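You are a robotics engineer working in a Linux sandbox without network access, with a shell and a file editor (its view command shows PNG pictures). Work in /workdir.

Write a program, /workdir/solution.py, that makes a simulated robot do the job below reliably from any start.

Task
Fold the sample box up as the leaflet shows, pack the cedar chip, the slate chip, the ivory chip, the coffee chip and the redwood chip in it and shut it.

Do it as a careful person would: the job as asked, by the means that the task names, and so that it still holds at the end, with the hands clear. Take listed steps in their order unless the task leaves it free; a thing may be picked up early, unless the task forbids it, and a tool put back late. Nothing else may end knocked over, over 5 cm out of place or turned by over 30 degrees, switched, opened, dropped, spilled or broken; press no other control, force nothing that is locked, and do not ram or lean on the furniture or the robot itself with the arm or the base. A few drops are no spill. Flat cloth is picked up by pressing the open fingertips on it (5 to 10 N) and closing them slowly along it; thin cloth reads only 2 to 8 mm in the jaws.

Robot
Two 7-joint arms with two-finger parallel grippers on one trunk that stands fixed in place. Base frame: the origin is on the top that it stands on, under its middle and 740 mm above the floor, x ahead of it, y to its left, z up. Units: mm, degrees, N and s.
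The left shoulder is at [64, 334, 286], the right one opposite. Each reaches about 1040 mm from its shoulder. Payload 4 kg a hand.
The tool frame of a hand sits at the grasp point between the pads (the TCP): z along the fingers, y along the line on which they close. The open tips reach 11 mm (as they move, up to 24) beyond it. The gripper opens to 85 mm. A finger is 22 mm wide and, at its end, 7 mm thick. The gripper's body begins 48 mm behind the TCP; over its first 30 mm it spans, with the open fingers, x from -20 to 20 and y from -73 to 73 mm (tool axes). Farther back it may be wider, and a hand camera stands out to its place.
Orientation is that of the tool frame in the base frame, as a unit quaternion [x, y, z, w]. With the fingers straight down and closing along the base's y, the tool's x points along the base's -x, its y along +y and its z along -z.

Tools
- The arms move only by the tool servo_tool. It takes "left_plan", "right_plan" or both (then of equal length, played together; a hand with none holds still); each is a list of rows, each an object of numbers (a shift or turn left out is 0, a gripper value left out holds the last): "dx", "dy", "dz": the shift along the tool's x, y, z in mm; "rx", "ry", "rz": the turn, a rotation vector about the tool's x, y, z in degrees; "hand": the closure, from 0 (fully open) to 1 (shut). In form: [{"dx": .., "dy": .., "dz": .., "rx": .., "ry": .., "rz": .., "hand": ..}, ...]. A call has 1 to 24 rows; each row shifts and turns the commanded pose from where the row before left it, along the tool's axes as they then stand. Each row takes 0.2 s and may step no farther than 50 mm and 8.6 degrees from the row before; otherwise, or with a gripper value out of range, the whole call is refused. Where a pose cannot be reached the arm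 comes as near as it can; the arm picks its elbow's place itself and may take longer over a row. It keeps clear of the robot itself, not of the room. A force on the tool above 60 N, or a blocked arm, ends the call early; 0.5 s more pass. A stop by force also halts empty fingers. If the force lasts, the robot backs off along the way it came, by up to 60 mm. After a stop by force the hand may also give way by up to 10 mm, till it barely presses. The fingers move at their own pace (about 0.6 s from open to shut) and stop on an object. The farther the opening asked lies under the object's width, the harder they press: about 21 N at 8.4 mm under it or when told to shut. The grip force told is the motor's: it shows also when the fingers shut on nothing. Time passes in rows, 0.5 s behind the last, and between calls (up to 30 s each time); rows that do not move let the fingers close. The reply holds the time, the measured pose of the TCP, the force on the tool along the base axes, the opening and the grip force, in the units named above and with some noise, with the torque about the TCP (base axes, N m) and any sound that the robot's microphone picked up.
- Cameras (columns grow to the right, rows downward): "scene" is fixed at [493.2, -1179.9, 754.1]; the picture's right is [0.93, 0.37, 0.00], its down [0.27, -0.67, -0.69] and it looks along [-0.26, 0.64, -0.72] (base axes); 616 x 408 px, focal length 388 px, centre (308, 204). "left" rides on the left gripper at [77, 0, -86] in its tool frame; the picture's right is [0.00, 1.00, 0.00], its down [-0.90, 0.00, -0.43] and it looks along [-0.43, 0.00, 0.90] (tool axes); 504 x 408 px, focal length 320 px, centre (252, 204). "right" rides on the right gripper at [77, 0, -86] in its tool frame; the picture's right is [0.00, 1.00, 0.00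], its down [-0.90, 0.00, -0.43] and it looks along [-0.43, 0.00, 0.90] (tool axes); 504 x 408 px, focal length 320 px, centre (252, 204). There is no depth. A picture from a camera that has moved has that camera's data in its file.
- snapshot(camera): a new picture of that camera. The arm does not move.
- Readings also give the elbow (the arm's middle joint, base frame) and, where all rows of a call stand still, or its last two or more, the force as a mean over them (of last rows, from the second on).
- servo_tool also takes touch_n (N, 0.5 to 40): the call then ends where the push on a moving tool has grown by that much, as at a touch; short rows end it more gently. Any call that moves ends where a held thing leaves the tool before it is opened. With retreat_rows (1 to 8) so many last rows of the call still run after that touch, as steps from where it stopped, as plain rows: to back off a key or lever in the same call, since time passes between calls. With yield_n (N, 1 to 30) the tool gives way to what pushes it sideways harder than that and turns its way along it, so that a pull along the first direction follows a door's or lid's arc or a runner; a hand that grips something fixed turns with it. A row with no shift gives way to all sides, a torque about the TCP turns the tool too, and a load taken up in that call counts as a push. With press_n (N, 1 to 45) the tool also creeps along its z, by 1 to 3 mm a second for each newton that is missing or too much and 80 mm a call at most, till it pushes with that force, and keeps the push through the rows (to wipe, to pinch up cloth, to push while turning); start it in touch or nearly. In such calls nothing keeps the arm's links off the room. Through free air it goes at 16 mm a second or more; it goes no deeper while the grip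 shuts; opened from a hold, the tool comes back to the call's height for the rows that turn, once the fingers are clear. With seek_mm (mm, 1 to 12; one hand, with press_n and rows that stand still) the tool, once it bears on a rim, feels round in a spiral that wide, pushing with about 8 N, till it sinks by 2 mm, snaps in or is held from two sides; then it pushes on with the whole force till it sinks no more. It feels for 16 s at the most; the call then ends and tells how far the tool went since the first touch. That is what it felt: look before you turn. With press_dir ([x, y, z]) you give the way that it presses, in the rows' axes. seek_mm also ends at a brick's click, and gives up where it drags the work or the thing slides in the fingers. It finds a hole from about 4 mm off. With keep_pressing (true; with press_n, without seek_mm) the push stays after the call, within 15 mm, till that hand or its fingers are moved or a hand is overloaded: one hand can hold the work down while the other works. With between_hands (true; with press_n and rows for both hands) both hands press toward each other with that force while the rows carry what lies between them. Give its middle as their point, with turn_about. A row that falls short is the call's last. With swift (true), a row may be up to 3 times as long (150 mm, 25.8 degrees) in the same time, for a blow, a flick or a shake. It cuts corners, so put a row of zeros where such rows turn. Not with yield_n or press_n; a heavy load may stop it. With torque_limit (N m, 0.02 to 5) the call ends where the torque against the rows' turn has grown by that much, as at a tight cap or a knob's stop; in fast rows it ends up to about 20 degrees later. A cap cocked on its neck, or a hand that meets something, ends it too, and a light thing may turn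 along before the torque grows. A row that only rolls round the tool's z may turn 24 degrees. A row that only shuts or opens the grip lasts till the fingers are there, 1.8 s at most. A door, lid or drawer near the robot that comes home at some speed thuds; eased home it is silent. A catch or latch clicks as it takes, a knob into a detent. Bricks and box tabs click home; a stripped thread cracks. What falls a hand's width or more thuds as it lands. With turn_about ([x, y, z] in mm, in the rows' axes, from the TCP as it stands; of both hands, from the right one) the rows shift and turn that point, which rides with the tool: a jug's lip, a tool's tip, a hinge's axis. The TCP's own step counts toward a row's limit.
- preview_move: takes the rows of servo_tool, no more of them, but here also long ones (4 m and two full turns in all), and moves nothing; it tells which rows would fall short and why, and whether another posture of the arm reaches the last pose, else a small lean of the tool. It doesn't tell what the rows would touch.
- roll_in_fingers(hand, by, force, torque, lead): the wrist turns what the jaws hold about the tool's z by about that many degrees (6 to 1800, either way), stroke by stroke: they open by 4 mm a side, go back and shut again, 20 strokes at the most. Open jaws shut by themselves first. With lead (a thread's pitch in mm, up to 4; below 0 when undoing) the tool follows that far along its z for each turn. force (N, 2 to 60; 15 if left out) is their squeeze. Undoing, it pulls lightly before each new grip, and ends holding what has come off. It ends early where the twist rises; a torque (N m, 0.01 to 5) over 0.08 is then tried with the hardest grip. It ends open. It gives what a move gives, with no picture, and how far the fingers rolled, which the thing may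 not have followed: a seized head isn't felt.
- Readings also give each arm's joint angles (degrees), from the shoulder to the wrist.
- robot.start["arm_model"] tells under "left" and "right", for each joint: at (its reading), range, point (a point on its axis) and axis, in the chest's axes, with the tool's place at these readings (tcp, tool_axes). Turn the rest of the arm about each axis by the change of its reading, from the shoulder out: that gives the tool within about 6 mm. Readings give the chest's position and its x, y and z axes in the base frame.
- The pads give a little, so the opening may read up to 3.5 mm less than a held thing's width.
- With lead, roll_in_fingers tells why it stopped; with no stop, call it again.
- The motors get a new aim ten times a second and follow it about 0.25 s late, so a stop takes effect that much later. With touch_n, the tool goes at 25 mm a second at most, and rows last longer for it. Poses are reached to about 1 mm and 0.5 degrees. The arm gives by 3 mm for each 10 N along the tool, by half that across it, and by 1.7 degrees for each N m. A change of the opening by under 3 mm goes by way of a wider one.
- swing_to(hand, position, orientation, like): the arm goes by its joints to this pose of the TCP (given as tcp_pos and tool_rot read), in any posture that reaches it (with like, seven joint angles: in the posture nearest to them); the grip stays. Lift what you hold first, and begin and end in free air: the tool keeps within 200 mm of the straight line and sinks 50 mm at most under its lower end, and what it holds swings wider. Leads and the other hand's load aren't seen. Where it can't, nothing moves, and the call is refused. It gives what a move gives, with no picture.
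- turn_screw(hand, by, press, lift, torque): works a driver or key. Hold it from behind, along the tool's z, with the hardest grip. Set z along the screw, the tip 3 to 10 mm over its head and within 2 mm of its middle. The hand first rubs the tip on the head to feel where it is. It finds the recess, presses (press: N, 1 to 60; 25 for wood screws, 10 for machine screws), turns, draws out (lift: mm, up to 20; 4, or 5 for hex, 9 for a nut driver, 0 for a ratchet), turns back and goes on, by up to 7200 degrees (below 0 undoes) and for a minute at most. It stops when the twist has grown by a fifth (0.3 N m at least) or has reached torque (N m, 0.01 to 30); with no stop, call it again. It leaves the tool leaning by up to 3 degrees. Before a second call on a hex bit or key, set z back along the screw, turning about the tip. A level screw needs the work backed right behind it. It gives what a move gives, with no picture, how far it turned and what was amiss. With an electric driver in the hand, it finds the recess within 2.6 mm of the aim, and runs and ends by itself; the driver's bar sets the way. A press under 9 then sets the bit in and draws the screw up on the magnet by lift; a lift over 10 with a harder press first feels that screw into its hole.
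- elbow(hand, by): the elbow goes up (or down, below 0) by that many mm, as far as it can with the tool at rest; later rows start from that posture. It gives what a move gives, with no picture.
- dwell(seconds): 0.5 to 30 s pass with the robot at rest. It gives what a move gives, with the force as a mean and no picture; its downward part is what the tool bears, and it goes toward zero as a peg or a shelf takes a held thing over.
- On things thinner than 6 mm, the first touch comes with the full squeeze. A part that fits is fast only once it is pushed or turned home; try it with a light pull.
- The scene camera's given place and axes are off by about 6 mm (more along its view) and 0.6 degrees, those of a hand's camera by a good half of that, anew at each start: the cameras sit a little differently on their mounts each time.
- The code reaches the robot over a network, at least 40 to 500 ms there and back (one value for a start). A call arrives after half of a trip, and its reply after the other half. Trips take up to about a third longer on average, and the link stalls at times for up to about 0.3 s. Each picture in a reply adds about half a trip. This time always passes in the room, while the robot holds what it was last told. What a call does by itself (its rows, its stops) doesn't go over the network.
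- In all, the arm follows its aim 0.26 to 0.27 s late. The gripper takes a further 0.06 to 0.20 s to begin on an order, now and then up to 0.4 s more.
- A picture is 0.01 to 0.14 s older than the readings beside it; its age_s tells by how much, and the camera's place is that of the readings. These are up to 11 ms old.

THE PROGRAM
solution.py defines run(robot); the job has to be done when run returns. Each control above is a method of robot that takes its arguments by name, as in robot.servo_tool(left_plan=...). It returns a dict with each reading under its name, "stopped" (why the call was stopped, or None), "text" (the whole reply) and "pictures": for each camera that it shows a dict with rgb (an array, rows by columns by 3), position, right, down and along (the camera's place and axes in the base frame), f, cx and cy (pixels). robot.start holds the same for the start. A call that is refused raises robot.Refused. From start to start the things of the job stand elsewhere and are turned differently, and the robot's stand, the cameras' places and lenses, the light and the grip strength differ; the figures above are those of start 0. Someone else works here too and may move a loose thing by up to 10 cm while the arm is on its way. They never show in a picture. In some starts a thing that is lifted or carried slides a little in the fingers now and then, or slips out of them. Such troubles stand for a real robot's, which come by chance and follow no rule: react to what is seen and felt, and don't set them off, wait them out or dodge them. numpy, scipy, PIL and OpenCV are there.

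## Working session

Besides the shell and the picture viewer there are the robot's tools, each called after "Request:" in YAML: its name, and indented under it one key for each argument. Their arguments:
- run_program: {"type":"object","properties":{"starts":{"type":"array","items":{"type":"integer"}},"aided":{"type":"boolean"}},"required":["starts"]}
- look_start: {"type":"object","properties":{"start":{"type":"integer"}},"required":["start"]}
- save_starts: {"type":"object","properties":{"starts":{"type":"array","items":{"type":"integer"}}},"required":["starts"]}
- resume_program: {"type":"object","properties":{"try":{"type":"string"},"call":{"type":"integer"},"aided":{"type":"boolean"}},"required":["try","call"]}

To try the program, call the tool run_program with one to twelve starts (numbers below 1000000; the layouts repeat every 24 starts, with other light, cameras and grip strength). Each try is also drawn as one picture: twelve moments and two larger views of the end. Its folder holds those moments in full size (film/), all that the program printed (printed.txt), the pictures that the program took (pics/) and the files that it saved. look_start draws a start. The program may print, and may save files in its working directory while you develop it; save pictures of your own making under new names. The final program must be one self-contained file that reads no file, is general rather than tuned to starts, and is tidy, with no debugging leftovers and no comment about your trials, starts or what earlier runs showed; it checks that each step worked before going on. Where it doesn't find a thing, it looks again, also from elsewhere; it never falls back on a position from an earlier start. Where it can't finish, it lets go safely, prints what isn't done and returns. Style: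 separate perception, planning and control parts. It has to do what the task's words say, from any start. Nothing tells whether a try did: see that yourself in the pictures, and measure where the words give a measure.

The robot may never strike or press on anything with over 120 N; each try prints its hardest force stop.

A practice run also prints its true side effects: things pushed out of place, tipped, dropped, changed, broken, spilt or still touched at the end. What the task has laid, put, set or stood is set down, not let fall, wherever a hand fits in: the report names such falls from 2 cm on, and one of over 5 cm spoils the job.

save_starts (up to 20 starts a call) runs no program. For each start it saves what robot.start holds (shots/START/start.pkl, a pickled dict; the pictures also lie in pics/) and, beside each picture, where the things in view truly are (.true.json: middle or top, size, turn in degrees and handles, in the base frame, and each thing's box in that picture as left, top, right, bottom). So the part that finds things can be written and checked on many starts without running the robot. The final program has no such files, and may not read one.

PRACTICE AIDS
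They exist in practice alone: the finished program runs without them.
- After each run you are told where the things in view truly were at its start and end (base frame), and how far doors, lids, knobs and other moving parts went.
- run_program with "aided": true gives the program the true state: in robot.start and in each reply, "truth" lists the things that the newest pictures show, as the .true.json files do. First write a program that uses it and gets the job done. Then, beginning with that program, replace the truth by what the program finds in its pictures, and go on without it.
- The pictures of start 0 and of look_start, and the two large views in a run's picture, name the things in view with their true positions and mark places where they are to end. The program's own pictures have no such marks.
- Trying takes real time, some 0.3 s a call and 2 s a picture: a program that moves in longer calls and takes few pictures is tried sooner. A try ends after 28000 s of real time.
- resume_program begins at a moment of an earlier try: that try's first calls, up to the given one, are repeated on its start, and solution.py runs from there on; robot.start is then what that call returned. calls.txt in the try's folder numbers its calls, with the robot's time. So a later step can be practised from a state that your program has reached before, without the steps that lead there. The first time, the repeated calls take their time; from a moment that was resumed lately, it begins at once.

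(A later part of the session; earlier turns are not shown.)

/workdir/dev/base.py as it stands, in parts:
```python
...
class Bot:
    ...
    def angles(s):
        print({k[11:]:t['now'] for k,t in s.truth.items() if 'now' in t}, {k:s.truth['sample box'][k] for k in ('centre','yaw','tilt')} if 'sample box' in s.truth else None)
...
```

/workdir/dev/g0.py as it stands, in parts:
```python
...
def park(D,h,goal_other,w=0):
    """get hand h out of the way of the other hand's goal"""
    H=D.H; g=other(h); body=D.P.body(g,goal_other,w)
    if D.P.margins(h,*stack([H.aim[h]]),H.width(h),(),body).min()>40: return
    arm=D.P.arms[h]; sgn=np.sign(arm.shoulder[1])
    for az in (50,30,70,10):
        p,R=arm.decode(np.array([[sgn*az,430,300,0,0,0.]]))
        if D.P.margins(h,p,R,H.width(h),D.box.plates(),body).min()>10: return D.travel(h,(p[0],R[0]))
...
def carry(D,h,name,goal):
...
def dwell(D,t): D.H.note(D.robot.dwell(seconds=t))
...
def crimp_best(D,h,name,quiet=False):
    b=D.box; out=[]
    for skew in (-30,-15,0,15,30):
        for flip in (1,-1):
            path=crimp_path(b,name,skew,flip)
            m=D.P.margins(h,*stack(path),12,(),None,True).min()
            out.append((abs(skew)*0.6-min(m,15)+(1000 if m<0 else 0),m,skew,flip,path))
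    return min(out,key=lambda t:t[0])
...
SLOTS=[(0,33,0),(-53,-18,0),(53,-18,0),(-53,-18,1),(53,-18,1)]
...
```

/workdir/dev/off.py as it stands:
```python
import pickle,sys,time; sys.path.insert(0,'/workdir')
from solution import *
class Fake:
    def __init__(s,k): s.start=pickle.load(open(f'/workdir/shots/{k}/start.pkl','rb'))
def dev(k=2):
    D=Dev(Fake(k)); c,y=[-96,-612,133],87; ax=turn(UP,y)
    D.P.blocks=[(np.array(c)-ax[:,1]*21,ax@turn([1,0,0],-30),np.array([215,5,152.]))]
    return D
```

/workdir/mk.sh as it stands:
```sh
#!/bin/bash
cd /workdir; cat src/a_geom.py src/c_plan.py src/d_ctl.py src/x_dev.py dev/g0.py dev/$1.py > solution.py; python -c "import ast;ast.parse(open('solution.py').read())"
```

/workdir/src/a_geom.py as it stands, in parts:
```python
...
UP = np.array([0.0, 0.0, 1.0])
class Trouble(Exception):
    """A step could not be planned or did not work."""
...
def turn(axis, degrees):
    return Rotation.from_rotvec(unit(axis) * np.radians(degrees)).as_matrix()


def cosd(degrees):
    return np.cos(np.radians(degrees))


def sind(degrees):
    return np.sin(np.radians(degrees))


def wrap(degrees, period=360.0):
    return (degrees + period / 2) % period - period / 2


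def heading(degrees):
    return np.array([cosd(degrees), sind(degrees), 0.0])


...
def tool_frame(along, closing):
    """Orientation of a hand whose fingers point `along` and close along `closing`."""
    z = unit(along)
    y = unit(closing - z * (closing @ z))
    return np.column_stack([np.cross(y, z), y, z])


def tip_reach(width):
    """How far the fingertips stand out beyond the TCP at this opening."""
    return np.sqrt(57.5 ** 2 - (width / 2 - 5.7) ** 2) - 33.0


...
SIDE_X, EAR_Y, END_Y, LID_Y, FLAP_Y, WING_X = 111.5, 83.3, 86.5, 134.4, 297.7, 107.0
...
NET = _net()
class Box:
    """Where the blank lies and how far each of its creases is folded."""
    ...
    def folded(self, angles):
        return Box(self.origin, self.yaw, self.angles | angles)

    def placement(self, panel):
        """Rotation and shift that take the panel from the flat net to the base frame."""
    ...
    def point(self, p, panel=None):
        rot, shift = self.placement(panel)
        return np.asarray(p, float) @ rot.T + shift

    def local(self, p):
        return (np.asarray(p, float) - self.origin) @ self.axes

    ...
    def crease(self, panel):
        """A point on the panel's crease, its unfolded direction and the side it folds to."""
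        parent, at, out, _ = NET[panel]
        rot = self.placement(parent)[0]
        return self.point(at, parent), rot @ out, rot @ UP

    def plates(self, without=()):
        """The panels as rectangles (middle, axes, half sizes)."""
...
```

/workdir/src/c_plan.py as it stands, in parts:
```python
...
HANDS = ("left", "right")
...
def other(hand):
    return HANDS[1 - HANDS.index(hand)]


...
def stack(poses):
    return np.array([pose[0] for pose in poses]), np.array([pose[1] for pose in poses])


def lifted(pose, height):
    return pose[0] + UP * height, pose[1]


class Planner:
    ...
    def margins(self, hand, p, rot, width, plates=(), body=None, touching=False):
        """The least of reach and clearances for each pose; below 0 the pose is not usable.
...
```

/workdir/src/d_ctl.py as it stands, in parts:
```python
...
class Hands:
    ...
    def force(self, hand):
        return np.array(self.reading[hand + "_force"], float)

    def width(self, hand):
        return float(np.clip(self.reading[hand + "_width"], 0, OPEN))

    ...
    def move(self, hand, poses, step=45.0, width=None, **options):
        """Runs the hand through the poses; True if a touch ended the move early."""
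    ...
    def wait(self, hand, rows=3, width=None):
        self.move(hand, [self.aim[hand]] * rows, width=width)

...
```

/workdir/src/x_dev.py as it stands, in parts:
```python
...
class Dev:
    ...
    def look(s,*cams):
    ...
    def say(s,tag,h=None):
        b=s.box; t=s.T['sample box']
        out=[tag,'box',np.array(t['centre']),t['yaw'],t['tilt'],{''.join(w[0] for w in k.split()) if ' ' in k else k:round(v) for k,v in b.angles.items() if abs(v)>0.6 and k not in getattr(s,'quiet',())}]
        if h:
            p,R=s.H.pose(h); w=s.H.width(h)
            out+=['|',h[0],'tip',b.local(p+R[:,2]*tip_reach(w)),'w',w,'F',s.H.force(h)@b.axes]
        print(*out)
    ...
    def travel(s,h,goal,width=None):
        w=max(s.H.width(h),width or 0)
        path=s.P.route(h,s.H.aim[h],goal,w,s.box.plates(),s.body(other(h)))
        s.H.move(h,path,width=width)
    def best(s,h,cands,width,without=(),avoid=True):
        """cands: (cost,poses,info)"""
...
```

Request:
resume_program:
  try: "054_start2"
  call: 331
  aided: true

```text
start 2: the program crashed; ended at 663 s after 29 calls; force stops 0; side effects: none; picture: runs/055_start2/film.png
truly, at the start (base frame, mm): sample box middle [285.0, -547.0, 2.0], turned -179.0 degrees; cedar chip middle [235.0, -258.0, 10.0], turned -21.0 degrees; sample box inside top [285.0, -548.0, 3.0], turned -179.0 degrees; slate chip middle [335.0, -249.0, 10.0], turned -178.0 degrees; ivory chip middle [273.0, -144.0, 10.0], turned 155.0 degrees; coffee chip middle [152.0, -151.0, 10.0], turned -4.0 degrees; redwood chip middle [144.0, -254.0, 10.0], turned -98.0 degrees; sample box left side middle [420.0, -544.0, 2.0], turned to 0.0 degrees (shut 90.0, open 0.0); sample box left back ear middle [422.0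, -654.0, 2.0], turned to 0.0 degrees (shut 90.0, open 0.0); sample box left front ear middle [418.0, -431.0, 2.0], turned to -0.0 degrees (shut 90.0, open 0.0); sample box left lid wing middle [415.0, -763.0, 2.0], turned to 0.0 degrees (shut 90.0, open 0.0); sample box back wall middle [287.0, -657.0, 2.0], turned to -0.0 degrees (shut 90.0, open 0.0); sample box front wall middle [282.0, -436.0, 2.0], turned to -0.0 degrees (shut 90.0, open 0.0); sample box lid middle [289.0, -763.0, 2.0], turned to 0.0 degrees (shut 90.0, open 0.0); sample box wall top middle [282.0, -408.0, 2.0], turned to -0.0 degrees (shut 90.0, open 0.0); sample box inner wall middle [281.0, -382.0, 2.0], turned to -0.0 degrees (shut 90.0, open 0.0)
truly, at the end (base frame, mm): sample box middle [92.0, -528.0, 2.0], turned -152.0 degrees; sample box inside top [93.0, -529.0, 3.0], turned -152.0 degrees; slate chip middle [335.0, -249.0, 10.0], turned -178.0 degrees; ivory chip middle [273.0, -144.0, 10.0], turned 155.0 degrees; coffee chip middle [152.0, -151.0, 10.0], turned -4.0 degrees; redwood chip middle [144.0, -254.0, 10.0], turned -98.0 degrees; sample box lid flap middle [221.0, -770.0, 105.0], turned to 82.8 degrees (shut 90.0, open 0.0); sample box left lid wing middle [284.0, -653.0, 72.0], turned to 79.1 degrees (shut 90.0, open 0.0); sample box lid middle [188.0, -709.0, 54.0], turned to -1.1 degrees (shut 90.0, open 0.0); sample box right lid wing middle [89.0, -757.0, 72.0], turned to 81.5 degrees (shut 90.0, open 0.0); sample box back wall middle [143.0, -624.0, 11.0], turned to 24.3 degrees (shut 90.0, open 0.0); sample box left back ear middle [206.0, -563.0, 25.0], turned to 85.5 degrees (shut 90.0, open 0.0); sample box right back ear middle [57.0, -642.0, 26.0], turned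 to 88.2 degrees (shut 90.0, open 0.0); sample box right side middle [-7.0, -580.0, 26.0], turned to 89.9 degrees (shut 90.0, open 0.0); sample box wall top middle [53.0, -454.0, 50.0], turned to 83.8 degrees (shut 90.0, open 0.0); sample box inner wall middle [54.0, -457.0, 27.0], turned to 95.2 degrees (shut 90.0, open 0.0)
truly, parts that move: sample box left side turns from 90 (shut) to 0 (open) degrees: 0 at the start, 0 to 90.4 on the way, 90.1 at the end; sample box left back ear turns from 90 (shut) to 0 (open) degrees: 0 at the start, 0 to 88 on the way, 85.5 at the end; sample box left front ear turns from 90 (shut) to 0 (open) degrees: -0 at the start, -0 to -0 on the way, -0 at the end; sample box left lid wing turns from 90 (shut) to 0 (open) degrees: 0 at the start, 0 to 133.5 on the way, 79.1 at the end; sample box back wall turns from 90 (shut) to 0 (open) degrees: -0 at the start, -0 to 64.8 on the way, 24.3 at the end; sample box front wall turns from 90 (shut) to 0 (open) degrees: -0 at the start, -0 to 89.4 on the way, 89.4 at the end; sample box lid turns from 90 (shut) to 0 (open) degrees: 0 at the start, -2.7 to 2.5 on the way, -1.1 at the end; sample box wall top turns from 90 (shut) to 0 (open) degrees: -0 at the start, -0 to 83.8 on the way, 83.8 at the end
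 best right -12.7 (50, -20)
carried box [  91. -530.    2.] -152.0 1 {'bw': 25, 'lid': -2, 'rs': 90, 'rbe': 88, 'rlw': 82, 'ls': 90, 'lbe': 86, 'llw': 79} | r tip [-128.3  -29.4   99.2] w 40.2 F [ 0.6  0.3 -0.2]
 crimp lid flap 1.3039629437970142 30 -1
at box [  91. -530.    2.] -152.0 1 {'bw': 25, 'lid': -2, 'rs': 90, 'rbe': 88, 'rlw': 82, 'ls': 90, 'lbe': 86, 'llw': 79} | r tip [ -4.2 310.8  83.8] w 44.9 F [-0.3 -0.5 -0.4]
grip box [  91. -524.    2.] -152.0 0 {'bw': 24, 'lid': 1, 'lf': 23, 'rs': 90, 'rbe': 88, 'rlw': 82, 'ls': 90, 'lbe': 86, 'llw': 79} | r tip [  1.  294.8 103.2] w 6.8 F [1.4 0.1 0.8]
flat box [  94. -529.   35.] -152.0 23 {'bw': 23, 'lid': 1, 'lf': 80, 'rs': 90, 'rbe': 88, 'rlw': 82, 'ls': 90, 'lbe': 86, 'llw': 79} | r tip [  1.9 295.2  27.8] w 6.8 F [ 0.7 -0.   0.9]
end box [  97. -534.   36.] -153.0 23 {'bw': 24, 'lf': 139, 'rs': 90, 'rbe': 88, 'rlw': 82, 'ls': 90, 'lbe': 86, 'llw': 79} | r tip [ -2.4 274.5  19.2] w 4.8 F [ 0.2 -0.2  0.4]
free box [  92. -528.    2.] -152.0 0 {'bw': 24, 'lid': -1, 'lf': 83, 'rs': 90, 'rbe': 88, 'rlw': 82, 'ls': 90, 'lbe': 86, 'llw': 79} | r tip [-35.4 253.6 162.6] w 24.6 F [-0.6  0.4  0.4]
 best right -80.0 0
Traceback (most recent call last):
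  File "solution.py", line 832, in run
    for n,s in zip(('cedar','redwood','slate','coffee','ivory'),SLOTS): pack(D,'right',n+' chip',s)
                                                                        ~~~~^^^^^^^^^^^^^^^^^^^^^^^
  File "solution.py", line 812, in pack
    (a,b),_=D.best(h,[(0,[pose(c,yaw+f,90,70),pose(c,yaw+f,5,70)],f) for f in (0,180)],70)
            ~~~~~~^^^^^^^^^^^^^^^^^^^^^^^^^^^^^^^^^^^^^^^^^^^^^^^^^^^^^^^^^^^^^^^^^^^^^^^^
  File "solution.py", line 498, in best
    if out[0][1]<-15: raise Trouble('none')
                      ^^^^^^^^^^^^^^^^^^^^^
<run_path>.Trouble: none
```

```bash
cd /workdir; tail -3 runs/055_start2/calls.txt; cat >> dev/g0.py <<'E'
def pack(D,name,slot):
    H=D.H; t=D.T[name]; c=np.array(t['centre'],float); yaw=t['yaw']; out=[]
    def pose(p,yaw,z,w,pitch):
        R=turn(heading(yaw),pitch)@tool_frame(-UP,heading(yaw)); return np.array([p[0],p[1],z+11*abs(sind(pitch))])-R[:,2]*tip_reach(45),R,w
    q=D.box.point([*slot[:2],0]); z=3+19*slot[2]+5.5
    for h in HANDS:
      for pitch in range(-40,41,5):
        for f in (0,180):
          a=[pose(c,yaw+f,90,70,pitch),pose(c,yaw+f,5,70,pitch)]; m=D.P.margins(h,*stack(a),70,D.box.plates(),None,True).min()
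          for f2 in (0,180):
            b=[pose(q,D.box.yaw+f2,110,30,pitch),pose(q,D.box.yaw+f2,z,30,pitch)]; m2=D.P.margins(h,*stack(b),52,(),None,True).min()
            out.append((abs(pitch)*.3-min(m,m2,10)*2,min(m,m2),h,pitch,a,b))
    _,m,h,pitch,(a,b),(a2,b2)=min(out,key=lambda t:t[0]); print(name,m,h,pitch)
    if m<-3: return
    park(D,other(h),a[:2],70); D.travel(h,a[:2],70); H.move(h,[b],step=25); H.wait(h,4,width=30); H.move(h,[lifted(a,20)]); dwell(D,1); print(name,H.width(h),H.force(h))
    a,b=a2,b2; park(D,other(h),a[:2],70)
    D.travel(h,a[:2]); H.move(h,[lifted(b,15)],step=25); H.move(h,[b[:2]],step=8); print('  down',H.force(h)); H.wait(h,3,width=53); H.move(h,[a[:2]]); D.look(h); print('  at',D.box.local(D.T[name]['centre']),wrap(D.T[name]['yaw']-D.box.yaw,180))
E
cat > dev/g2.py <<'E'
def run(robot):
    D=Dev(robot); H=D.H; D.leaf=([-96,-612,133],87); D.look('scene','right','left'); D.quiet=['front wall','wall top','inner wall','left front ear','right front ear']
    carry(D,'right','left side',Box((300,-490),200))
    D.look()
    for n,s in zip(('cedar','redwood','slate','coffee','ivory'),SLOTS): pack(D,n+' chip',s)
    D.look(); D.say('end')
E
./mk.sh g2
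```

```text
358 662.5 s snapshot
359 662.8 s snapshot
360 663.1 s snapshot
```

Request:
resume_program:
  try: "055_start2"
  call: 360
  aided: true

```text
start 2: the program ran to its end; ended at 833 s after 81 calls; force stops 0; side effects: none; picture: runs/056_start2/film.png
truly, at the start (base frame, mm): sample box middle [285.0, -547.0, 2.0], turned -179.0 degrees; cedar chip middle [235.0, -258.0, 10.0], turned -21.0 degrees; sample box inside top [285.0, -548.0, 3.0], turned -179.0 degrees; slate chip middle [335.0, -249.0, 10.0], turned -178.0 degrees; ivory chip middle [273.0, -144.0, 10.0], turned 155.0 degrees; coffee chip middle [152.0, -151.0, 10.0], turned -4.0 degrees; redwood chip middle [144.0, -254.0, 10.0], turned -98.0 degrees; sample box left side middle [420.0, -544.0, 2.0], turned to 0.0 degrees (shut 90.0, open 0.0); sample box left back ear middle [422.0, -654.0, 2.0], turned to 0.0 degrees (shut 90.0, open 0.0); sample box left front ear middle [418.0, -431.0, 2.0], turned to -0.0 degrees (shut 90.0, open 0.0); sample box left lid wing middle [415.0, -763.0, 2.0], turned to 0.0 degrees (shut 90.0, open 0.0); sample box back wall middle [287.0, -657.0, 2.0], turned to -0.0 degrees (shut 90.0, open 0.0); sample box front wall middle [282.0, -436.0, 2.0], turned to -0.0 degrees (shut 90.0, open 0.0); sample box lid middle [289.0, -763.0, 2.0], turned to 0.0 degrees (shut 90.0, open 0.0); sample box wall top middle [282.0, -408.0, 2.0], turned to -0.0 degrees (shut 90.0, open 0.0); sample box inner wall middle [281.0, -382.0, 2.0], turned to -0.0 degrees (shut 90.0, open 0.0)
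truly, at the end (base frame, mm): sample box middle [299.0, -493.0, 2.0], turned -160.0 degrees; cedar chip middle [310.0, -527.0, 13.0], turned -160.0 degrees; sample box inside top [300.0, -495.0, 3.0], turned -160.0 degrees; slate chip middle [242.0, -496.0, 13.0], turned 20.0 degrees; ivory chip middle [244.0, -497.0, 32.0], turned 20.0 degrees; coffee chip middle [343.0, -461.0, 32.0], turned -160.0 degrees; redwood chip middle [346.0, -463.0, 13.0], turned 20.0 degrees; sample box wall top middle [271.0, -414.0, 50.0], turned to 83.9 degrees (shut 90.0, open 0.0); sample box right side middle [194.0, -531.0, 26.0], turned to 89.9 degrees (shut 90.0, open 0.0); sample box inner wall middle [272.0, -418.0, 27.0], turned to 95.2 degrees (shut 90.0, open 0.0); sample box front wall middle [270.0, -411.0, 26.0], turned to 89.4 degrees (shut 90.0, open 0.0); sample box right back ear middle [248.0, -601.0, 26.0], turned to 88.2 degrees (shut 90.0, open 0.0); sample box back wall middle [336.0, -595.0, 11.0], turned to 24.4 degrees (shut 90.0, open 0.0); sample box left side middle [404.0, -455.0, 26.0], turned to 90.1 degrees (shut 90.0, open 0.0); sample box left back ear middle [408.0, -544.0, 25.0], turned to 85.5 degrees (shut 90.0, open 0.0); sample box right lid wing middle [264.0, -719.0, 72.0], turned to 81.5 degrees (shut 90.0, open 0.0)
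truly, parts that move: sample box left side turns from 90 (shut) to 0 (open) degrees: 0 at the start, 0 to 90.1 on the way, 90.1 at the end; sample box left back ear turns from 90 (shut) to 0 (open) degrees: 0 at the start, 0 to 85.6 on the way, 85.5 at the end; sample box left front ear turns from 90 (shut) to 0 (open) degrees: -0 at the start, -0 to 89.6 on the way, 89.6 at the end; sample box left lid wing turns from 90 (shut) to 0 (open) degrees: 0 at the start, 0 to 79.2 on the way, 79.1 at the end; sample box back wall turns from 90 (shut) to 0 (open) degrees: -0 at the start, -0 to 24.9 on the way, 24.4 at the end; sample box front wall turns from 90 (shut) to 0 (open) degrees: -0 at the start, -0 to 89.4 on the way, 89.4 at the end; sample box lid turns from 90 (shut) to 0 (open) degrees: 0 at the start, -2.1 to 1.3 on the way, -1.1 at the end; sample box wall top turns from 90 (shut) to 0 (open) degrees: -0 at the start, -0 to 83.9 on the way, 83.9 at the end
 best right 25.9 (50, -10)
carried box [ 299. -493.    2.] -160.0 0 {'bw': 24, 'lid': -1, 'lf': 83, 'rs': 90, 'rbe': 88, 'rlw': 82, 'ls': 90, 'lbe': 86, 'llw': 79} | r tip [-112.3   48.7  100.6] w 39.6 F [ 0.4 -0.   0.2]
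cedar chip 19.53758688598964 right -20
elbow right [ 173.7 -246.4  682.4] [ 252.1 -339.7  659.5] -> [ 208.6 -292.4  678.5] [16.0, 22.0, -25.3, 132.0, 22.8, 48.7, 3.1]
cedar chip 44.7 [-0.1  0.  -0.2]
  down [ 0.8  0.3 -0.3]
  at [ 1.3 35.7 13. ] 0.0
redwood chip 16.283849815043368 left 30
elbow left [199.5  -7.6 494.8] [272.1  20.1 472.5] -> [227.4   5.  492.9] [63.5, 60.8, -10.7, 50.1, -17.1, 84.6, 121.6]
redwood chip 45.2 [-0.2  0.5 -1.4]
  down [ 0.7 -0.6  0.5]
  at [-54.4 -12.1  13. ] 0.0
slate chip 12.628377346108934 right -10
elbow left [313.9 276.8 617.3] [304.2 195.5 601.9] -> [307.  224.  610.6] [24.5, 39.0, 24.3, 71.5, -19.1, 57.7, 12.4]
elbow left [140.1 425.  688. ] [200.3 383.7 677.8] -> [179.3 397.7 683.6] [-27.3, 18.3, 31.5, 87.8, -9.8, 76.7, 9.9]
slate chip 44.9 [ 0.  -0.3 -1.1]
  down [ 0.2 -0.9 -0.1]
  at [ 54.6 -16.7  13. ] 0.0
coffee chip 20.481944068382248 right -15
elbow right [ 106.4 -208.6  686.1] [ 183.5 -232.5  677. ] -> [ 162.9 -228.5  683. ] [47.0, 20.6, -27.1, 132.3, 17.3, 45.5, -2.1]
coffee chip 44.6 [-0.6 -1.1 -0.9]
  down [-0.3  0.3 -0.9]
  at [-52.3 -15.   32. ] 0.0
ivory chip 11.544192351801414 right -5
ivory chip 44.4 [ 0.3  0.2 -0.8]
  down [-0.5  0.   1.6]
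  at [ 53.1 -15.1  32. ] 0.0
end box [ 299. -493.    2.] -160.0 0 {'bw': 24, 'lid': -1, 'lf': 83, 'rs': 90, 'rbe': 88, 'rlw': 82, 'ls': 90, 'lbe': 86, 'llw': 79}
```

```bash
cd /workdir; tail -1 runs/056_start2/calls.txt; cat >> dev/g0.py <<'E'
def shut_path(b,along,pitch,flip,lean=0,r1=120):
    R=turn(b.axes[:,0],-lean)@turn(b.axes[:,1],pitch)@tool_frame(-UP,flip*b.axes[:,1])
    def pose(Y,z): return b.point([along,Y+7,z+11*abs(sind(pitch))])-R[:,2]*tip_reach(0),R
    t0=b.angles['back wall']; L=212
    def up(t,back=0): return pose(END_Y+L*cosd(t)+5+back,L*sind(t)-np.interp(t,[t0,90],[35,25]))
    def on(t,r): return pose(END_Y+r*cosd(t)+1.5*sind(t),49.5+r*sind(t)-1.5*cosd(t))
    return [lifted(up(t0,12),80),up(t0,12)]+[up(t) for t in np.linspace(t0,90,5)]+[on(t,np.interp(t,[90,180],[135,r1])) for t in (105,120,135,150,160,165,170,175,180)]
def shut(D,h):
    H=D.H; b=D.box
    path,_=D.best(h,[(abs(pitch)*.5+abs(lean)*.2,shut_path(b,0,pitch,flip,lean),(pitch,flip,lean)) for pitch in (-10,0,10) for flip in (1,-1) for lean in (0,5,10,15)],0,without=NET)
    park(D,other(h),path[-1]); D.travel(h,path[0],0); H.move(h,path[1:3],step=15)
    for k,p in enumerate(path[3:]):
        H.move(h,[p],step=10); D.look('scene',h); D.say(k,h)
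        if H.force(h)[2]>12: break
    dwell(D,10); D.look('scene',h); D.say('held',h)
    H.move(h,[lifted(H.aim[h],15)],step=5); H.move(h,[lifted(H.aim[h],150)]); D.look('scene',h); D.say('free',h); dwell(D,10); D.look('scene',h); D.say('later',h); print(D.sounds)
E
cat > dev/g2.py <<'E'
def run(robot):
    D=Dev(robot); H=D.H; D.leaf=([-96,-612,133],87); D.look('scene','right','left'); D.quiet=['wall top','inner wall','left front ear','right front ear']
    shut(D,'right')
E
./mk.sh g2
```

```text
441 832.5 s snapshot
```

Request:
resume_program:
  try: "056_start2"
  call: 441
  aided: true

```text
start 2: the program ran to its end; ended at 889 s after 42 calls; force stops 0; side effects: none; picture: runs/057_start2/film.png
truly, at the start (base frame, mm): sample box middle [285.0, -547.0, 2.0], turned -179.0 degrees; cedar chip middle [235.0, -258.0, 10.0], turned -21.0 degrees; sample box inside top [285.0, -548.0, 3.0], turned -179.0 degrees; slate chip middle [335.0, -249.0, 10.0], turned -178.0 degrees; ivory chip middle [273.0, -144.0, 10.0], turned 155.0 degrees; coffee chip middle [152.0, -151.0, 10.0], turned -4.0 degrees; redwood chip middle [144.0, -254.0, 10.0], turned -98.0 degrees; sample box left side middle [420.0, -544.0, 2.0], turned to 0.0 degrees (shut 90.0, open 0.0); sample box left back ear middle [422.0, -654.0, 2.0], turned to 0.0 degrees (shut 90.0, open 0.0); sample box left front ear middle [418.0, -431.0, 2.0], turned to -0.0 degrees (shut 90.0, open 0.0); sample box left lid wing middle [415.0, -763.0, 2.0], turned to 0.0 degrees (shut 90.0, open 0.0); sample box back wall middle [287.0, -657.0, 2.0], turned to -0.0 degrees (shut 90.0, open 0.0); sample box front wall middle [282.0, -436.0, 2.0], turned to -0.0 degrees (shut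 90.0, open 0.0); sample box lid middle [289.0, -763.0, 2.0], turned to 0.0 degrees (shut 90.0, open 0.0); sample box wall top middle [282.0, -408.0, 2.0], turned to -0.0 degrees (shut 90.0, open 0.0); sample box inner wall middle [281.0, -382.0, 2.0], turned to -0.0 degrees (shut 90.0, open 0.0)
truly, at the end (base frame, mm): sample box middle [272.0, -422.0, 2.0], turned -160.0 degrees; cedar chip middle [285.0, -460.0, 13.0], turned -160.0 degrees; sample box inside top [273.0, -424.0, 3.0], turned -160.0 degrees; slate chip middle [217.0, -430.0, 13.0], turned 20.0 degrees; ivory chip middle [220.0, -436.0, 32.0], turned 20.0 degrees; coffee chip middle [319.0, -401.0, 32.0], turned -160.0 degrees; redwood chip middle [320.0, -396.0, 13.0], turned 20.0 degrees; sample box lid flap middle [336.0, -597.0, 188.0], turned to 82.4 degrees (shut 90.0, open 0.0); sample box lid middle [328.0, -575.0, 105.0], turned to 19.3 degrees (shut 90.0, open 0.0); sample box left lid wing middle [428.0, -523.0, 116.0], turned to 74.8 degrees (shut 90.0, open 0.0); sample box right lid wing middle [218.0, -599.0, 116.0], turned to 75.6 degrees (shut 90.0, open 0.0); sample box back wall middle [308.0, -520.0, 18.0], turned to 41.7 degrees (shut 90.0, open 0.0); sample box wall top middle [244.0, -344.0, 50.0], turned to 83.8 degrees (shut 90.0, open 0.0); sample box left back ear middle [381.0, -473.0, 26.0], turned to 86.7 degrees (shut 90.0, open 0.0); sample box right back ear middle [221.0, -530.0, 26.0], turned to 89.5 degrees (shut 90.0, open 0.0); sample box left side middle [377.0, -384.0, 26.0], turned to 88.8 degrees (shut 90.0, open 0.0)
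truly, parts that move: sample box left side turns from 90 (shut) to 0 (open) degrees: 0 at the start, 0 to 90.1 on the way, 88.8 at the end; sample box left back ear turns from 90 (shut) to 0 (open) degrees: 0 at the start, 0 to 86.9 on the way, 86.7 at the end; sample box left front ear turns from 90 (shut) to 0 (open) degrees: -0 at the start, -0 to -0 on the way, -0 at the end; sample box left lid wing turns from 90 (shut) to 0 (open) degrees: 0 at the start, 0 to 79.1 on the way, 74.8 at the end; sample box back wall turns from 90 (shut) to 0 (open) degrees: -0 at the start, -0 to 91.2 on the way, 41.7 at the end; sample box front wall turns from 90 (shut) to 0 (open) degrees: -0 at the start, -0 to 89.4 on the way, 89.4 at the end; sample box lid turns from 90 (shut) to 0 (open) degrees: 0 at the start, -1.3 to 41.9 on the way, 19.3 at the end; sample box wall top turns from 90 (shut) to 0 (open) degrees: -0 at the start, -0 to 83.9 on the way, 83.8 at the end
 best right 14.6 (0, 1, 0)
0 box [ 296. -484.    2.] -160.0 0 {'fw': 89, 'bw': 35, 'lid': 1, 'lf': 88, 'rs': 90, 'rbe': 88, 'rlw': 82, 'ls': 90, 'lbe': 86, 'llw': 79} | r tip [  1.9 270.3 106.6] w 0.0 F [-0.3  0.5 -0.9]
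1 box [ 292. -473.    2.] -160.0 0 {'fw': 89, 'bw': 47, 'lid': 4, 'lf': 83, 'rs': 90, 'rbe': 88, 'rlw': 82, 'ls': 90, 'lbe': 87, 'llw': 79} | r tip [  1.2 236.3 148.4] w 0.0 F [-0.4  1.1  0.6]
2 box [ 292. -471.    2.] -160.0 0 {'fw': 89, 'bw': 61, 'lid': 7, 'lf': 83, 'rs': 90, 'rbe': 88, 'rlw': 82, 'ls': 90, 'lbe': 87, 'llw': 79} | r tip [  3.1 183.4 176.8] w 0.0 F [-0.7 -0.1  0.7]
3 box [ 291. -469.    2.] -160.0 0 {'fw': 89, 'bw': 76, 'lid': 9, 'lf': 83, 'rs': 90, 'rbe': 88, 'rlw': 81, 'ls': 90, 'lbe': 87, 'llw': 79} | r tip [  2.  125.4 186.9] w 0.0 F [ 0.5  0.5 -0.2]
4 box [ 291. -469.    2.] -160.0 0 {'fw': 89, 'bw': 88, 'lid': 9, 'lf': 83, 'rs': 90, 'rbe': 88, 'rlw': 81, 'ls': 90, 'lbe': 87, 'llw': 79} | r tip [  2.1  86.6 179.4] w 0.0 F [-0.5  1.  -0.6]
5 box [ 291. -469.    2.] -160.0 0 {'fw': 89, 'bw': 90, 'lid': 15, 'lf': 83, 'rs': 90, 'rbe': 88, 'rlw': 81, 'ls': 90, 'lbe': 87, 'llw': 79} | r tip [  1.7  54.9 165.2] w 0.0 F [0.1 1.5 1.5]
6 box [ 291. -469.    2.] -160.0 0 {'fw': 89, 'bw': 90, 'lid': 28, 'lf': 82, 'rs': 90, 'rbe': 88, 'rlw': 81, 'ls': 90, 'lbe': 87, 'llw': 79} | r tip [  2.4  30.8 142.4] w 0.0 F [1.1 1.4 0.8]
7 box [ 291. -469.    2.] -160.0 0 {'fw': 89, 'bw': 90, 'lid': 41, 'lf': 82, 'rs': 90, 'rbe': 88, 'rlw': 81, 'ls': 90, 'lbe': 87, 'llw': 79} | r tip [  1.6  15.7 118. ] w 0.0 F [0.8 3.6 5.9]
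8 box [ 291. -469.    2.] -160.0 0 {'fw': 89, 'bw': 91, 'lid': 42, 'lf': 82, 'rs': 89, 'rbe': 88, 'rlw': 77, 'ls': 90, 'lbe': 87, 'llw': 75} | r tip [ -0.3  17.9 112.6] w 0.0 F [ 7.8 16.1 47.3]
held box [ 291. -469.    2.] -160.0 0 {'fw': 89, 'bw': 91, 'lid': 42, 'lf': 82, 'rs': 89, 'rbe': 88, 'rlw': 75, 'ls': 90, 'lbe': 87, 'llw': 74} | r tip [ -1.8  16.3 111.8] w 0.0 F [ 3.  12.4 43.4]
free box [ 272. -422.    2.] -160.0 0 {'fw': 89, 'bw': 42, 'lid': 19, 'lf': 82, 'rs': 89, 'rbe': 90, 'rlw': 76, 'ls': 89, 'lbe': 87, 'llw': 75} | r tip [ -2.1  53.6 257.2] w 0.0 F [ 0.7 -0.1 -0.4]
later box [ 272. -422.    2.] -160.0 0 {'fw': 89, 'bw': 42, 'lid': 19, 'lf': 82, 'rs': 89, 'rbe': 90, 'rlw': 76, 'ls': 89, 'lbe': 87, 'llw': 75} | r tip [ -2.1  53.5 257.2] w 0.0 F [ 0.4 -0.   0. ]
[]
```

```bash
cd /workdir
cat >> dev/g0.py <<'E'
def crimp_path(b,name,skew,flip,m0=45,end=135,depth=23,last=160):
    L=40 if 'wing' in name else 38; lam=b.angles['back wall']; c5=b.angles['lid']; f0=b.angles[name]
    def pose(phi,m=0,w=0,k=1,back=0,r=None,skew=skew):
        s=b.folded({'back wall':lam*k+2*(1-k),'lid':c5*k}); c,e,n=s.crease(name)
        if 'wing' in name: c=c+s.placement('lid')[0][:,1]*8
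        u=e*cosd(phi)+n*sind(phi); v=n*cosd(phi)-e*sind(phi)
        zt=-(e*cosd(phi+m)+n*sind(phi+m)); y=n*cosd(phi+m)-e*sind(phi+m)
        R=turn(y,skew)@tool_frame(zt,flip*y)
        if r is None: tip=c+u*(L-depth/cosd(m)+9*abs(sind(skew)))+v*1.5-y*max(w,3)/2
        else: tip=c+u*(r+9*abs(sind(skew)))-v*1.5+y*max(w,3)/2
        return tip-R[:,2]*(tip_reach(max(w,3))+back),R,w
    M=max(m0-f0,0) if 'wing' in name else max(35-f0,0)
    path=[pose(f0,M,45,back=70),pose(f0,M,45,back=2)]+[pose(f0+M-m,m,depth*sind(m)/cosd(m)+3 if m else 0) for m in np.linspace(M,0,5)]+[pose(f0+M)]*2
    path+=[pose(p,k=k) for p,k in ((max(70,f0),0.5),(90,0),(115,0),(end,0))]
    r=L-depth
    path+=[pose(p,ps-p,w,0,r=rr,skew=skew*sk) for p,ps,w,rr,sk in ((140,128,9,r,1),(143,120,14,r,.8),(146,110,21,r,.5),(150,100,26,r+2,.2),(last,90,32,r+7,0))]
    return path+[pose(p,90-p,40,k,r=r+7,skew=0,back=bk) for p,k,bk in ((130,0,0),(100,0,0),(90,0.6,0),(85,1,0),(85,1,70))]
def crimp(D,h,name):
    H=D.H; _,m,skew,flip,path=crimp_best(D,h,name); print(' crimp',name,m,skew,flip)
    if m<-5: raise Trouble('crimp')
    def rep(tag): D.look('scene',h); D.say(tag,h)
    park(D,other(h),path[0][:2],45); D.travel(h,path[0][:2],45); H.move(h,path[1:2],step=15)
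    H.move(h,path[2:9],step=10); rep('grip'); H.move(h,path[9:13],step=15); rep('lean')
    for k in range(13,18): H.move(h,[path[k]],step=8); rep(k)
    dwell(D,10); rep('end')
    H.move(h,path[18:],step=10); rep('free')
E
cat > dev/g2.py <<'E'
def run(robot):
    D=Dev(robot); H=D.H; D.leaf=([-96,-612,133],87); D.look('scene','right','left'); D.quiet=['front wall','wall top','inner wall','left front ear','right front ear','left side','right side','left back ear','right back ear']
    crimp(D,'right','lid flap')
    carry(D,'right','left side',Box((250,-500),195))
    for n in ('left lid wing','right lid wing'): D.look(); crimp(D,'right',n)
E
./mk.sh g2
```

```text
(no output)
```

Request:
resume_program:
  try: "055_start2"
  call: 360
  aided: true

```text
start 2: the program crashed; ended at 664 s after 3 calls; force stops 0; side effects: none; picture: runs/058_start2/film.png
truly, at the start (base frame, mm): sample box middle [285.0, -547.0, 2.0], turned -179.0 degrees; cedar chip middle [235.0, -258.0, 10.0], turned -21.0 degrees; sample box inside top [285.0, -548.0, 3.0], turned -179.0 degrees; slate chip middle [335.0, -249.0, 10.0], turned -178.0 degrees; ivory chip middle [273.0, -144.0, 10.0], turned 155.0 degrees; coffee chip middle [152.0, -151.0, 10.0], turned -4.0 degrees; redwood chip middle [144.0, -254.0, 10.0], turned -98.0 degrees; sample box left side middle [420.0, -544.0, 2.0], turned to 0.0 degrees (shut 90.0, open 0.0); sample box left back ear middle [422.0, -654.0, 2.0], turned to 0.0 degrees (shut 90.0, open 0.0); sample box left front ear middle [418.0, -431.0, 2.0], turned to -0.0 degrees (shut 90.0, open 0.0); sample box left lid wing middle [415.0, -763.0, 2.0], turned to 0.0 degrees (shut 90.0, open 0.0); sample box back wall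 middle [287.0, -657.0, 2.0], turned to -0.0 degrees (shut 90.0, open 0.0); sample box front wall middle [282.0, -436.0, 2.0], turned to -0.0 degrees (shut 90.0, open 0.0); sample box lid middle [289.0, -763.0, 2.0], turned to 0.0 degrees (shut 90.0, open 0.0); sample box wall top middle [282.0, -408.0, 2.0], turned to -0.0 degrees (shut 90.0, open 0.0); sample box inner wall middle [281.0, -382.0, 2.0], turned to -0.0 degrees (shut 90.0, open 0.0)
truly, at the end (base frame, mm): sample box middle [92.0, -528.0, 2.0], turned -152.0 degrees; sample box inside top [93.0, -529.0, 3.0], turned -152.0 degrees; slate chip middle [335.0, -249.0, 10.0], turned -178.0 degrees; ivory chip middle [273.0, -144.0, 10.0], turned 155.0 degrees; coffee chip middle [152.0, -151.0, 10.0], turned -4.0 degrees; redwood chip middle [144.0, -254.0, 10.0], turned -98.0 degrees; sample box lid flap middle [221.0, -770.0, 105.0], turned to 82.8 degrees (shut 90.0, open 0.0); sample box left lid wing middle [284.0, -653.0, 72.0], turned to 79.1 degrees (shut 90.0, open 0.0); sample box lid middle [188.0, -709.0, 54.0], turned to -1.1 degrees (shut 90.0, open 0.0); sample box right lid wing middle [89.0, -757.0, 72.0], turned to 81.5 degrees (shut 90.0, open 0.0); sample box back wall middle [143.0, -624.0, 11.0], turned to 24.3 degrees (shut 90.0, open 0.0); sample box left back ear middle [206.0, -563.0, 25.0], turned to 85.5 degrees (shut 90.0, open 0.0); sample box right back ear middle [57.0, -642.0, 26.0], turned to 88.2 degrees (shut 90.0, open 0.0); sample box right side middle [-7.0, -580.0, 26.0], turned to 89.9 degrees (shut 90.0, open 0.0); sample box wall top middle [53.0, -454.0, 50.0], turned to 83.8 degrees (shut 90.0, open 0.0); sample box inner wall middle [54.0, -457.0, 27.0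], turned to 95.2 degrees (shut 90.0, open 0.0)
truly, parts that move: sample box left side turns from 90 (shut) to 0 (open) degrees: 0 at the start, 0 to 0 on the way, 0 at the end; sample box left back ear turns from 90 (shut) to 0 (open) degrees: 0 at the start, 0 to 85.5 on the way, 85.5 at the end; sample box left front ear turns from 90 (shut) to 0 (open) degrees: -0 at the start, -0 to -0 on the way, -0 at the end; sample box left lid wing turns from 90 (shut) to 0 (open) degrees: 0 at the start, 0 to 79.1 on the way, 79.1 at the end; sample box back wall turns from 90 (shut) to 0 (open) degrees: -0 at the start, -0 to 24.3 on the way, 24.3 at the end; sample box front wall turns from 90 (shut) to 0 (open) degrees: -0 at the start, -0 to -0 on the way, -0 at the end; sample box lid turns from 90 (shut) to 0 (open) degrees: 0 at the start, -1.1 to 0 on the way, -1.1 at the end; sample box wall top turns from 90 (shut) to 0 (open) degrees: -0 at the start, -0 to 83.8 on the way, 83.8 at the end
 crimp lid flap -9.691964917217682 -15 1
Traceback (most recent call last):
  File "solution.py", line 889, in run
    crimp(D,'right','lid flap')
    ~~~~~^^^^^^^^^^^^^^^^^^^^^^
  File "solution.py", line 880, in crimp
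    if m<-5: raise Trouble('crimp')
             ^^^^^^^^^^^^^^^^^^^^^^
<run_path>.Trouble: crimp
```

```bash
cd /workdir; cat > dev/m2.py <<'E'
import sys; sys.path.insert(0,'dev'); exec(open('dev/off.py').read())
D=dev(2)
A={'left side':88,'right side':88,'left front ear':90,'right front ear':90,'left back ear':88,'right back ear':88,'front wall':90,'wall top':90,'inner wall':90,'back wall':24,'left lid wing':80,'right lid wing':80,'lid flap':83}
def f(x,y,yaw,n):
    D.box=Box((x,y),yaw,A); return tuple(round(v) for v in crimp_best(D,'right',n)[1:3])
for x,y in ((150,-560),(200,-520),(250,-500),(200,-580)):
    for yaw in (195,210,230,250,270): print(x,y,yaw,[f(x,y,yaw,n) for n in ('lid flap','left lid wing','right lid wing')])
E
python dev/m2.py
```

```text
150 -560 195 [(-6, 15), (-8, 0), (-16, 0)]
150 -560 210 [(-6, -15), (-18, 0), (-6, 0)]
150 -560 230 [(-1, -15), (-24, 0), (7, 0)]
150 -560 250 [(7, -15), (-10, 0), (18, 0)]
150 -560 270 [(13, -15), (-23, -15), (8, 0)]
200 -520 195 [(-5, 15), (1, 0), (-27, 0)]
200 -520 210 [(-8, 15), (-8, 0), (-17, 0)]
200 -520 230 [(-7, -15), (-22, 0), (-4, 0)]
200 -520 250 [(-1, -15), (-21, 0), (9, 0)]
200 -520 270 [(7, -15), (-7, -15), (17, 0)]
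250 -500 195 [(2, 15), (10, 0), (-20, 0)]
250 -500 210 [(-3, 15), (1, 0), (-23, 0)]
250 -500 230 [(-6, -15), (-12, 0), (-10, 0)]
250 -500 250 [(-2, -15), (-24, 0), (3, 0)]
250 -500 270 [(5, -15), (-15, 0), (16, 0)]
200 -580 195 [(2, 15), (2, 0), (-15, 0)]
200 -580 210 [(1, -30), (-8, 0), (-7, 0)]
200 -580 230 [(4, -15), (-18, 0), (6, 0)]
200 -580 250 [(10, -15), (-12, 0), (19, 0)]
200 -580 270 [(18, -15), (0, -15), (17, 0)]
```

```bash
cd /workdir; cat > dev/g2.py <<'E'
def run(robot):
    D=Dev(robot); H=D.H; D.leaf=([-96,-612,133],87); D.look('scene','right','left'); D.quiet=['front wall','wall top','inner wall','left front ear','right front ear','left side','right side','left back ear','right back ear']
    carry(D,'right','left side',Box((250,-500),195))
    D.look(); crimp(D,'right','left lid wing')
    carry(D,'right','right side',Box((190,-590),268))
    for n in ('lid flap','right lid wing'): D.look(); crimp(D,'right',n)
E
./mk.sh g2; cat > dev/m2.py <<'E'
import sys; sys.path.insert(0,'dev'); exec(open('dev/off.py').read())
D=dev(2)
A={'left side':88,'right side':88,'left front ear':90,'right front ear':90,'left back ear':88,'right back ear':88,'front wall':90,'wall top':90,'inner wall':90,'back wall':24,'left lid wing':80,'right lid wing':80,'lid flap':83}
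def stop(*a,**k): raise Trouble('x')
D.travel=stop
for n in ('left side','right side'):
  for a,b in (((92,-528,208),(250,-500,195)),((250,-500,195),(190,-590,268))):
    D.box=Box(a[:2],a[2],A)
    try: carry(D,'right',n,Box(b[:2],b[2]))
    except Trouble: pass
E
python dev/m2.py
```

```text
(no output)
```

```bash
cd /workdir; sed -i 's/^D.travel=stop/D.travel=stop; import solution; solution.park=lambda *a:None/' dev/m2.py; python dev/m2.py
```

```text
 best right 25.9 (50, -10)
 best right 20.4 (50, -10)
 best right -7.6 (50, 0)
 best right 18.2 (0, -10)
```

Request:
resume_program:
  try: "055_start2"
  call: 360
  aided: true

```text
start 2: the program crashed; ended at 678 s after 9 calls; force stops 0; side effects: none; picture: runs/059_start2/film.png
truly, at the start (base frame, mm): sample box middle [285.0, -547.0, 2.0], turned -179.0 degrees; cedar chip middle [235.0, -258.0, 10.0], turned -21.0 degrees; sample box inside top [285.0, -548.0, 3.0], turned -179.0 degrees; slate chip middle [335.0, -249.0, 10.0], turned -178.0 degrees; ivory chip middle [273.0, -144.0, 10.0], turned 155.0 degrees; coffee chip middle [152.0, -151.0, 10.0], turned -4.0 degrees; redwood chip middle [144.0, -254.0, 10.0], turned -98.0 degrees; sample box left side middle [420.0, -544.0, 2.0], turned to 0.0 degrees (shut 90.0, open 0.0); sample box left back ear middle [422.0, -654.0, 2.0], turned to 0.0 degrees (shut 90.0, open 0.0); sample box left front ear middle [418.0, -431.0, 2.0], turned to -0.0 degrees (shut 90.0, open 0.0); sample box left lid wing middle [415.0, -763.0, 2.0], turned to 0.0 degrees (shut 90.0, open 0.0); sample box back wall middle [287.0, -657.0, 2.0], turned to -0.0 degrees (shut 90.0, open 0.0); sample box front wall middle [282.0, -436.0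, 2.0], turned to -0.0 degrees (shut 90.0, open 0.0); sample box lid middle [289.0, -763.0, 2.0], turned to 0.0 degrees (shut 90.0, open 0.0); sample box wall top middle [282.0, -408.0, 2.0], turned to -0.0 degrees (shut 90.0, open 0.0); sample box inner wall middle [281.0, -382.0, 2.0], turned to -0.0 degrees (shut 90.0, open 0.0)
truly, at the end (base frame, mm): sample box middle [84.0, -543.0, 2.0], turned -152.0 degrees; cedar chip middle [235.0, -258.0, 10.0], turned -21.0 degrees; sample box inside top [85.0, -545.0, 3.0], turned -152.0 degrees; slate chip middle [335.0, -249.0, 10.0], turned -178.0 degrees; ivory chip middle [273.0, -144.0, 10.0], turned 155.0 degrees; coffee chip middle [152.0, -151.0, 10.0], turned -4.0 degrees; redwood chip middle [144.0, -254.0, 10.0], turned -98.0 degrees; sample box left lid wing middle [277.0, -668.0, 71.0], turned to 79.1 degrees (shut 90.0, open 0.0); sample box left back ear middle [199.0, -578.0, 25.0], turned to 85.6 degrees (shut 90.0, open 0.0); sample box left side middle [182.0, -491.0, 26.0], turned to 90.9 degrees (shut 90.0, open 0.0); sample box lid middle [181.0, -724.0, 53.0], turned to -1.1 degrees (shut 90.0, open 0.0); sample box back wall middle [135.0, -639.0, 11.0], turned to 24.3 degrees (shut 90.0, open 0.0); sample box lid flap middle [214.0, -785.0, 104.0], turned to 82.7 degrees (shut 90.0, open 0.0); sample box wall top middle [45.0, -469.0, 50.0], turned to 83.8 degrees (shut 90.0, open 0.0); sample box inner wall middle [46.0, -473.0, 27.0], turned to 95.2 degrees (shut 90.0, open 0.0); sample box front wall middle [43.0, -467.0, 26.0], turned to 89.4 degrees (shut 90.0, open 0.0)
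truly, parts that move: sample box left side turns from 90 (shut) to 0 (open) degrees: 0 at the start, 0 to 90.9 on the way, 90.9 at the end; sample box left back ear turns from 90 (shut) to 0 (open) degrees: 0 at the start, 0 to 85.6 on the way, 85.6 at the end; sample box left front ear turns from 90 (shut) to 0 (open) degrees: -0 at the start, -0 to -0 on the way, -0 at the end; sample box left lid wing turns from 90 (shut) to 0 (open) degrees: 0 at the start, 0 to 79.1 on the way, 79.1 at the end; sample box back wall turns from 90 (shut) to 0 (open) degrees: -0 at the start, -0 to 24.3 on the way, 24.3 at the end; sample box front wall turns from 90 (shut) to 0 (open) degrees: -0 at the start, -0 to 89.4 on the way, 89.4 at the end; sample box lid turns from 90 (shut) to 0 (open) degrees: 0 at the start, -1.1 to 0 on the way, -1.1 at the end; sample box wall top turns from 90 (shut) to 0 (open) degrees: -0 at the start, -0 to 83.8 on the way, 83.8 at the end
 best right 26.0 (50, -10)
carried box [  84. -543.    2.] -152.0 0 {'bw': 24, 'lid': -1, 'lf': 83, 'rlw': 82, 'llw': 79} | r tip [-297.5  122.1  100.4] w 40.2 F [ 1.6 -0.3  0.7]
 crimp left lid wing -26.105484058031216 0 1
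Traceback (most recent call last):
  File "solution.py", line 890, in run
    D.look(); crimp(D,'right','left lid wing')
              ~~~~~^^^^^^^^^^^^^^^^^^^^^^^^^^^
  File "solution.py", line 880, in crimp
    if m<-5: raise Trouble('crimp')
             ^^^^^^^^^^^^^^^^^^^^^^
<run_path>.Trouble: crimp
```

```bash
cd /workdir; tail -9 runs/059_start2/calls.txt; sed -n 331,345p runs/055_start2/calls.txt; ls runs/059_start2/film
```

```text
361 663.5 s snapshot
362 663.8 s snapshot
363 664.1 s snapshot
364 667.4 s servo_tool
365 668.5 s servo_tool
366 674.1 s servo_tool
367 677.6 s servo_tool
368 677.8 s snapshot
369 678.1 s snapshot
331 610.4 s snapshot
332 610.8 s snapshot
333 611.1 s snapshot
334 611.4 s snapshot
335 615.1 s servo_tool
336 620.6 s servo_tool
337 624.3 s servo_tool
338 624.5 s snapshot
339 624.8 s snapshot
340 630.5 s servo_tool
341 632.5 s servo_tool
342 634.4 s servo_tool
343 634.6 s snapshot
344 634.9 s snapshot
345 637.4 s servo_tool
00_663s.png
01_663s.png
02_663s.png
03_663s.png
04_663s.png
05_663s.png
06_663s.png
07_678s.png
08_678s.png
09_678s.png
10_678s.png
11_678s.png
```

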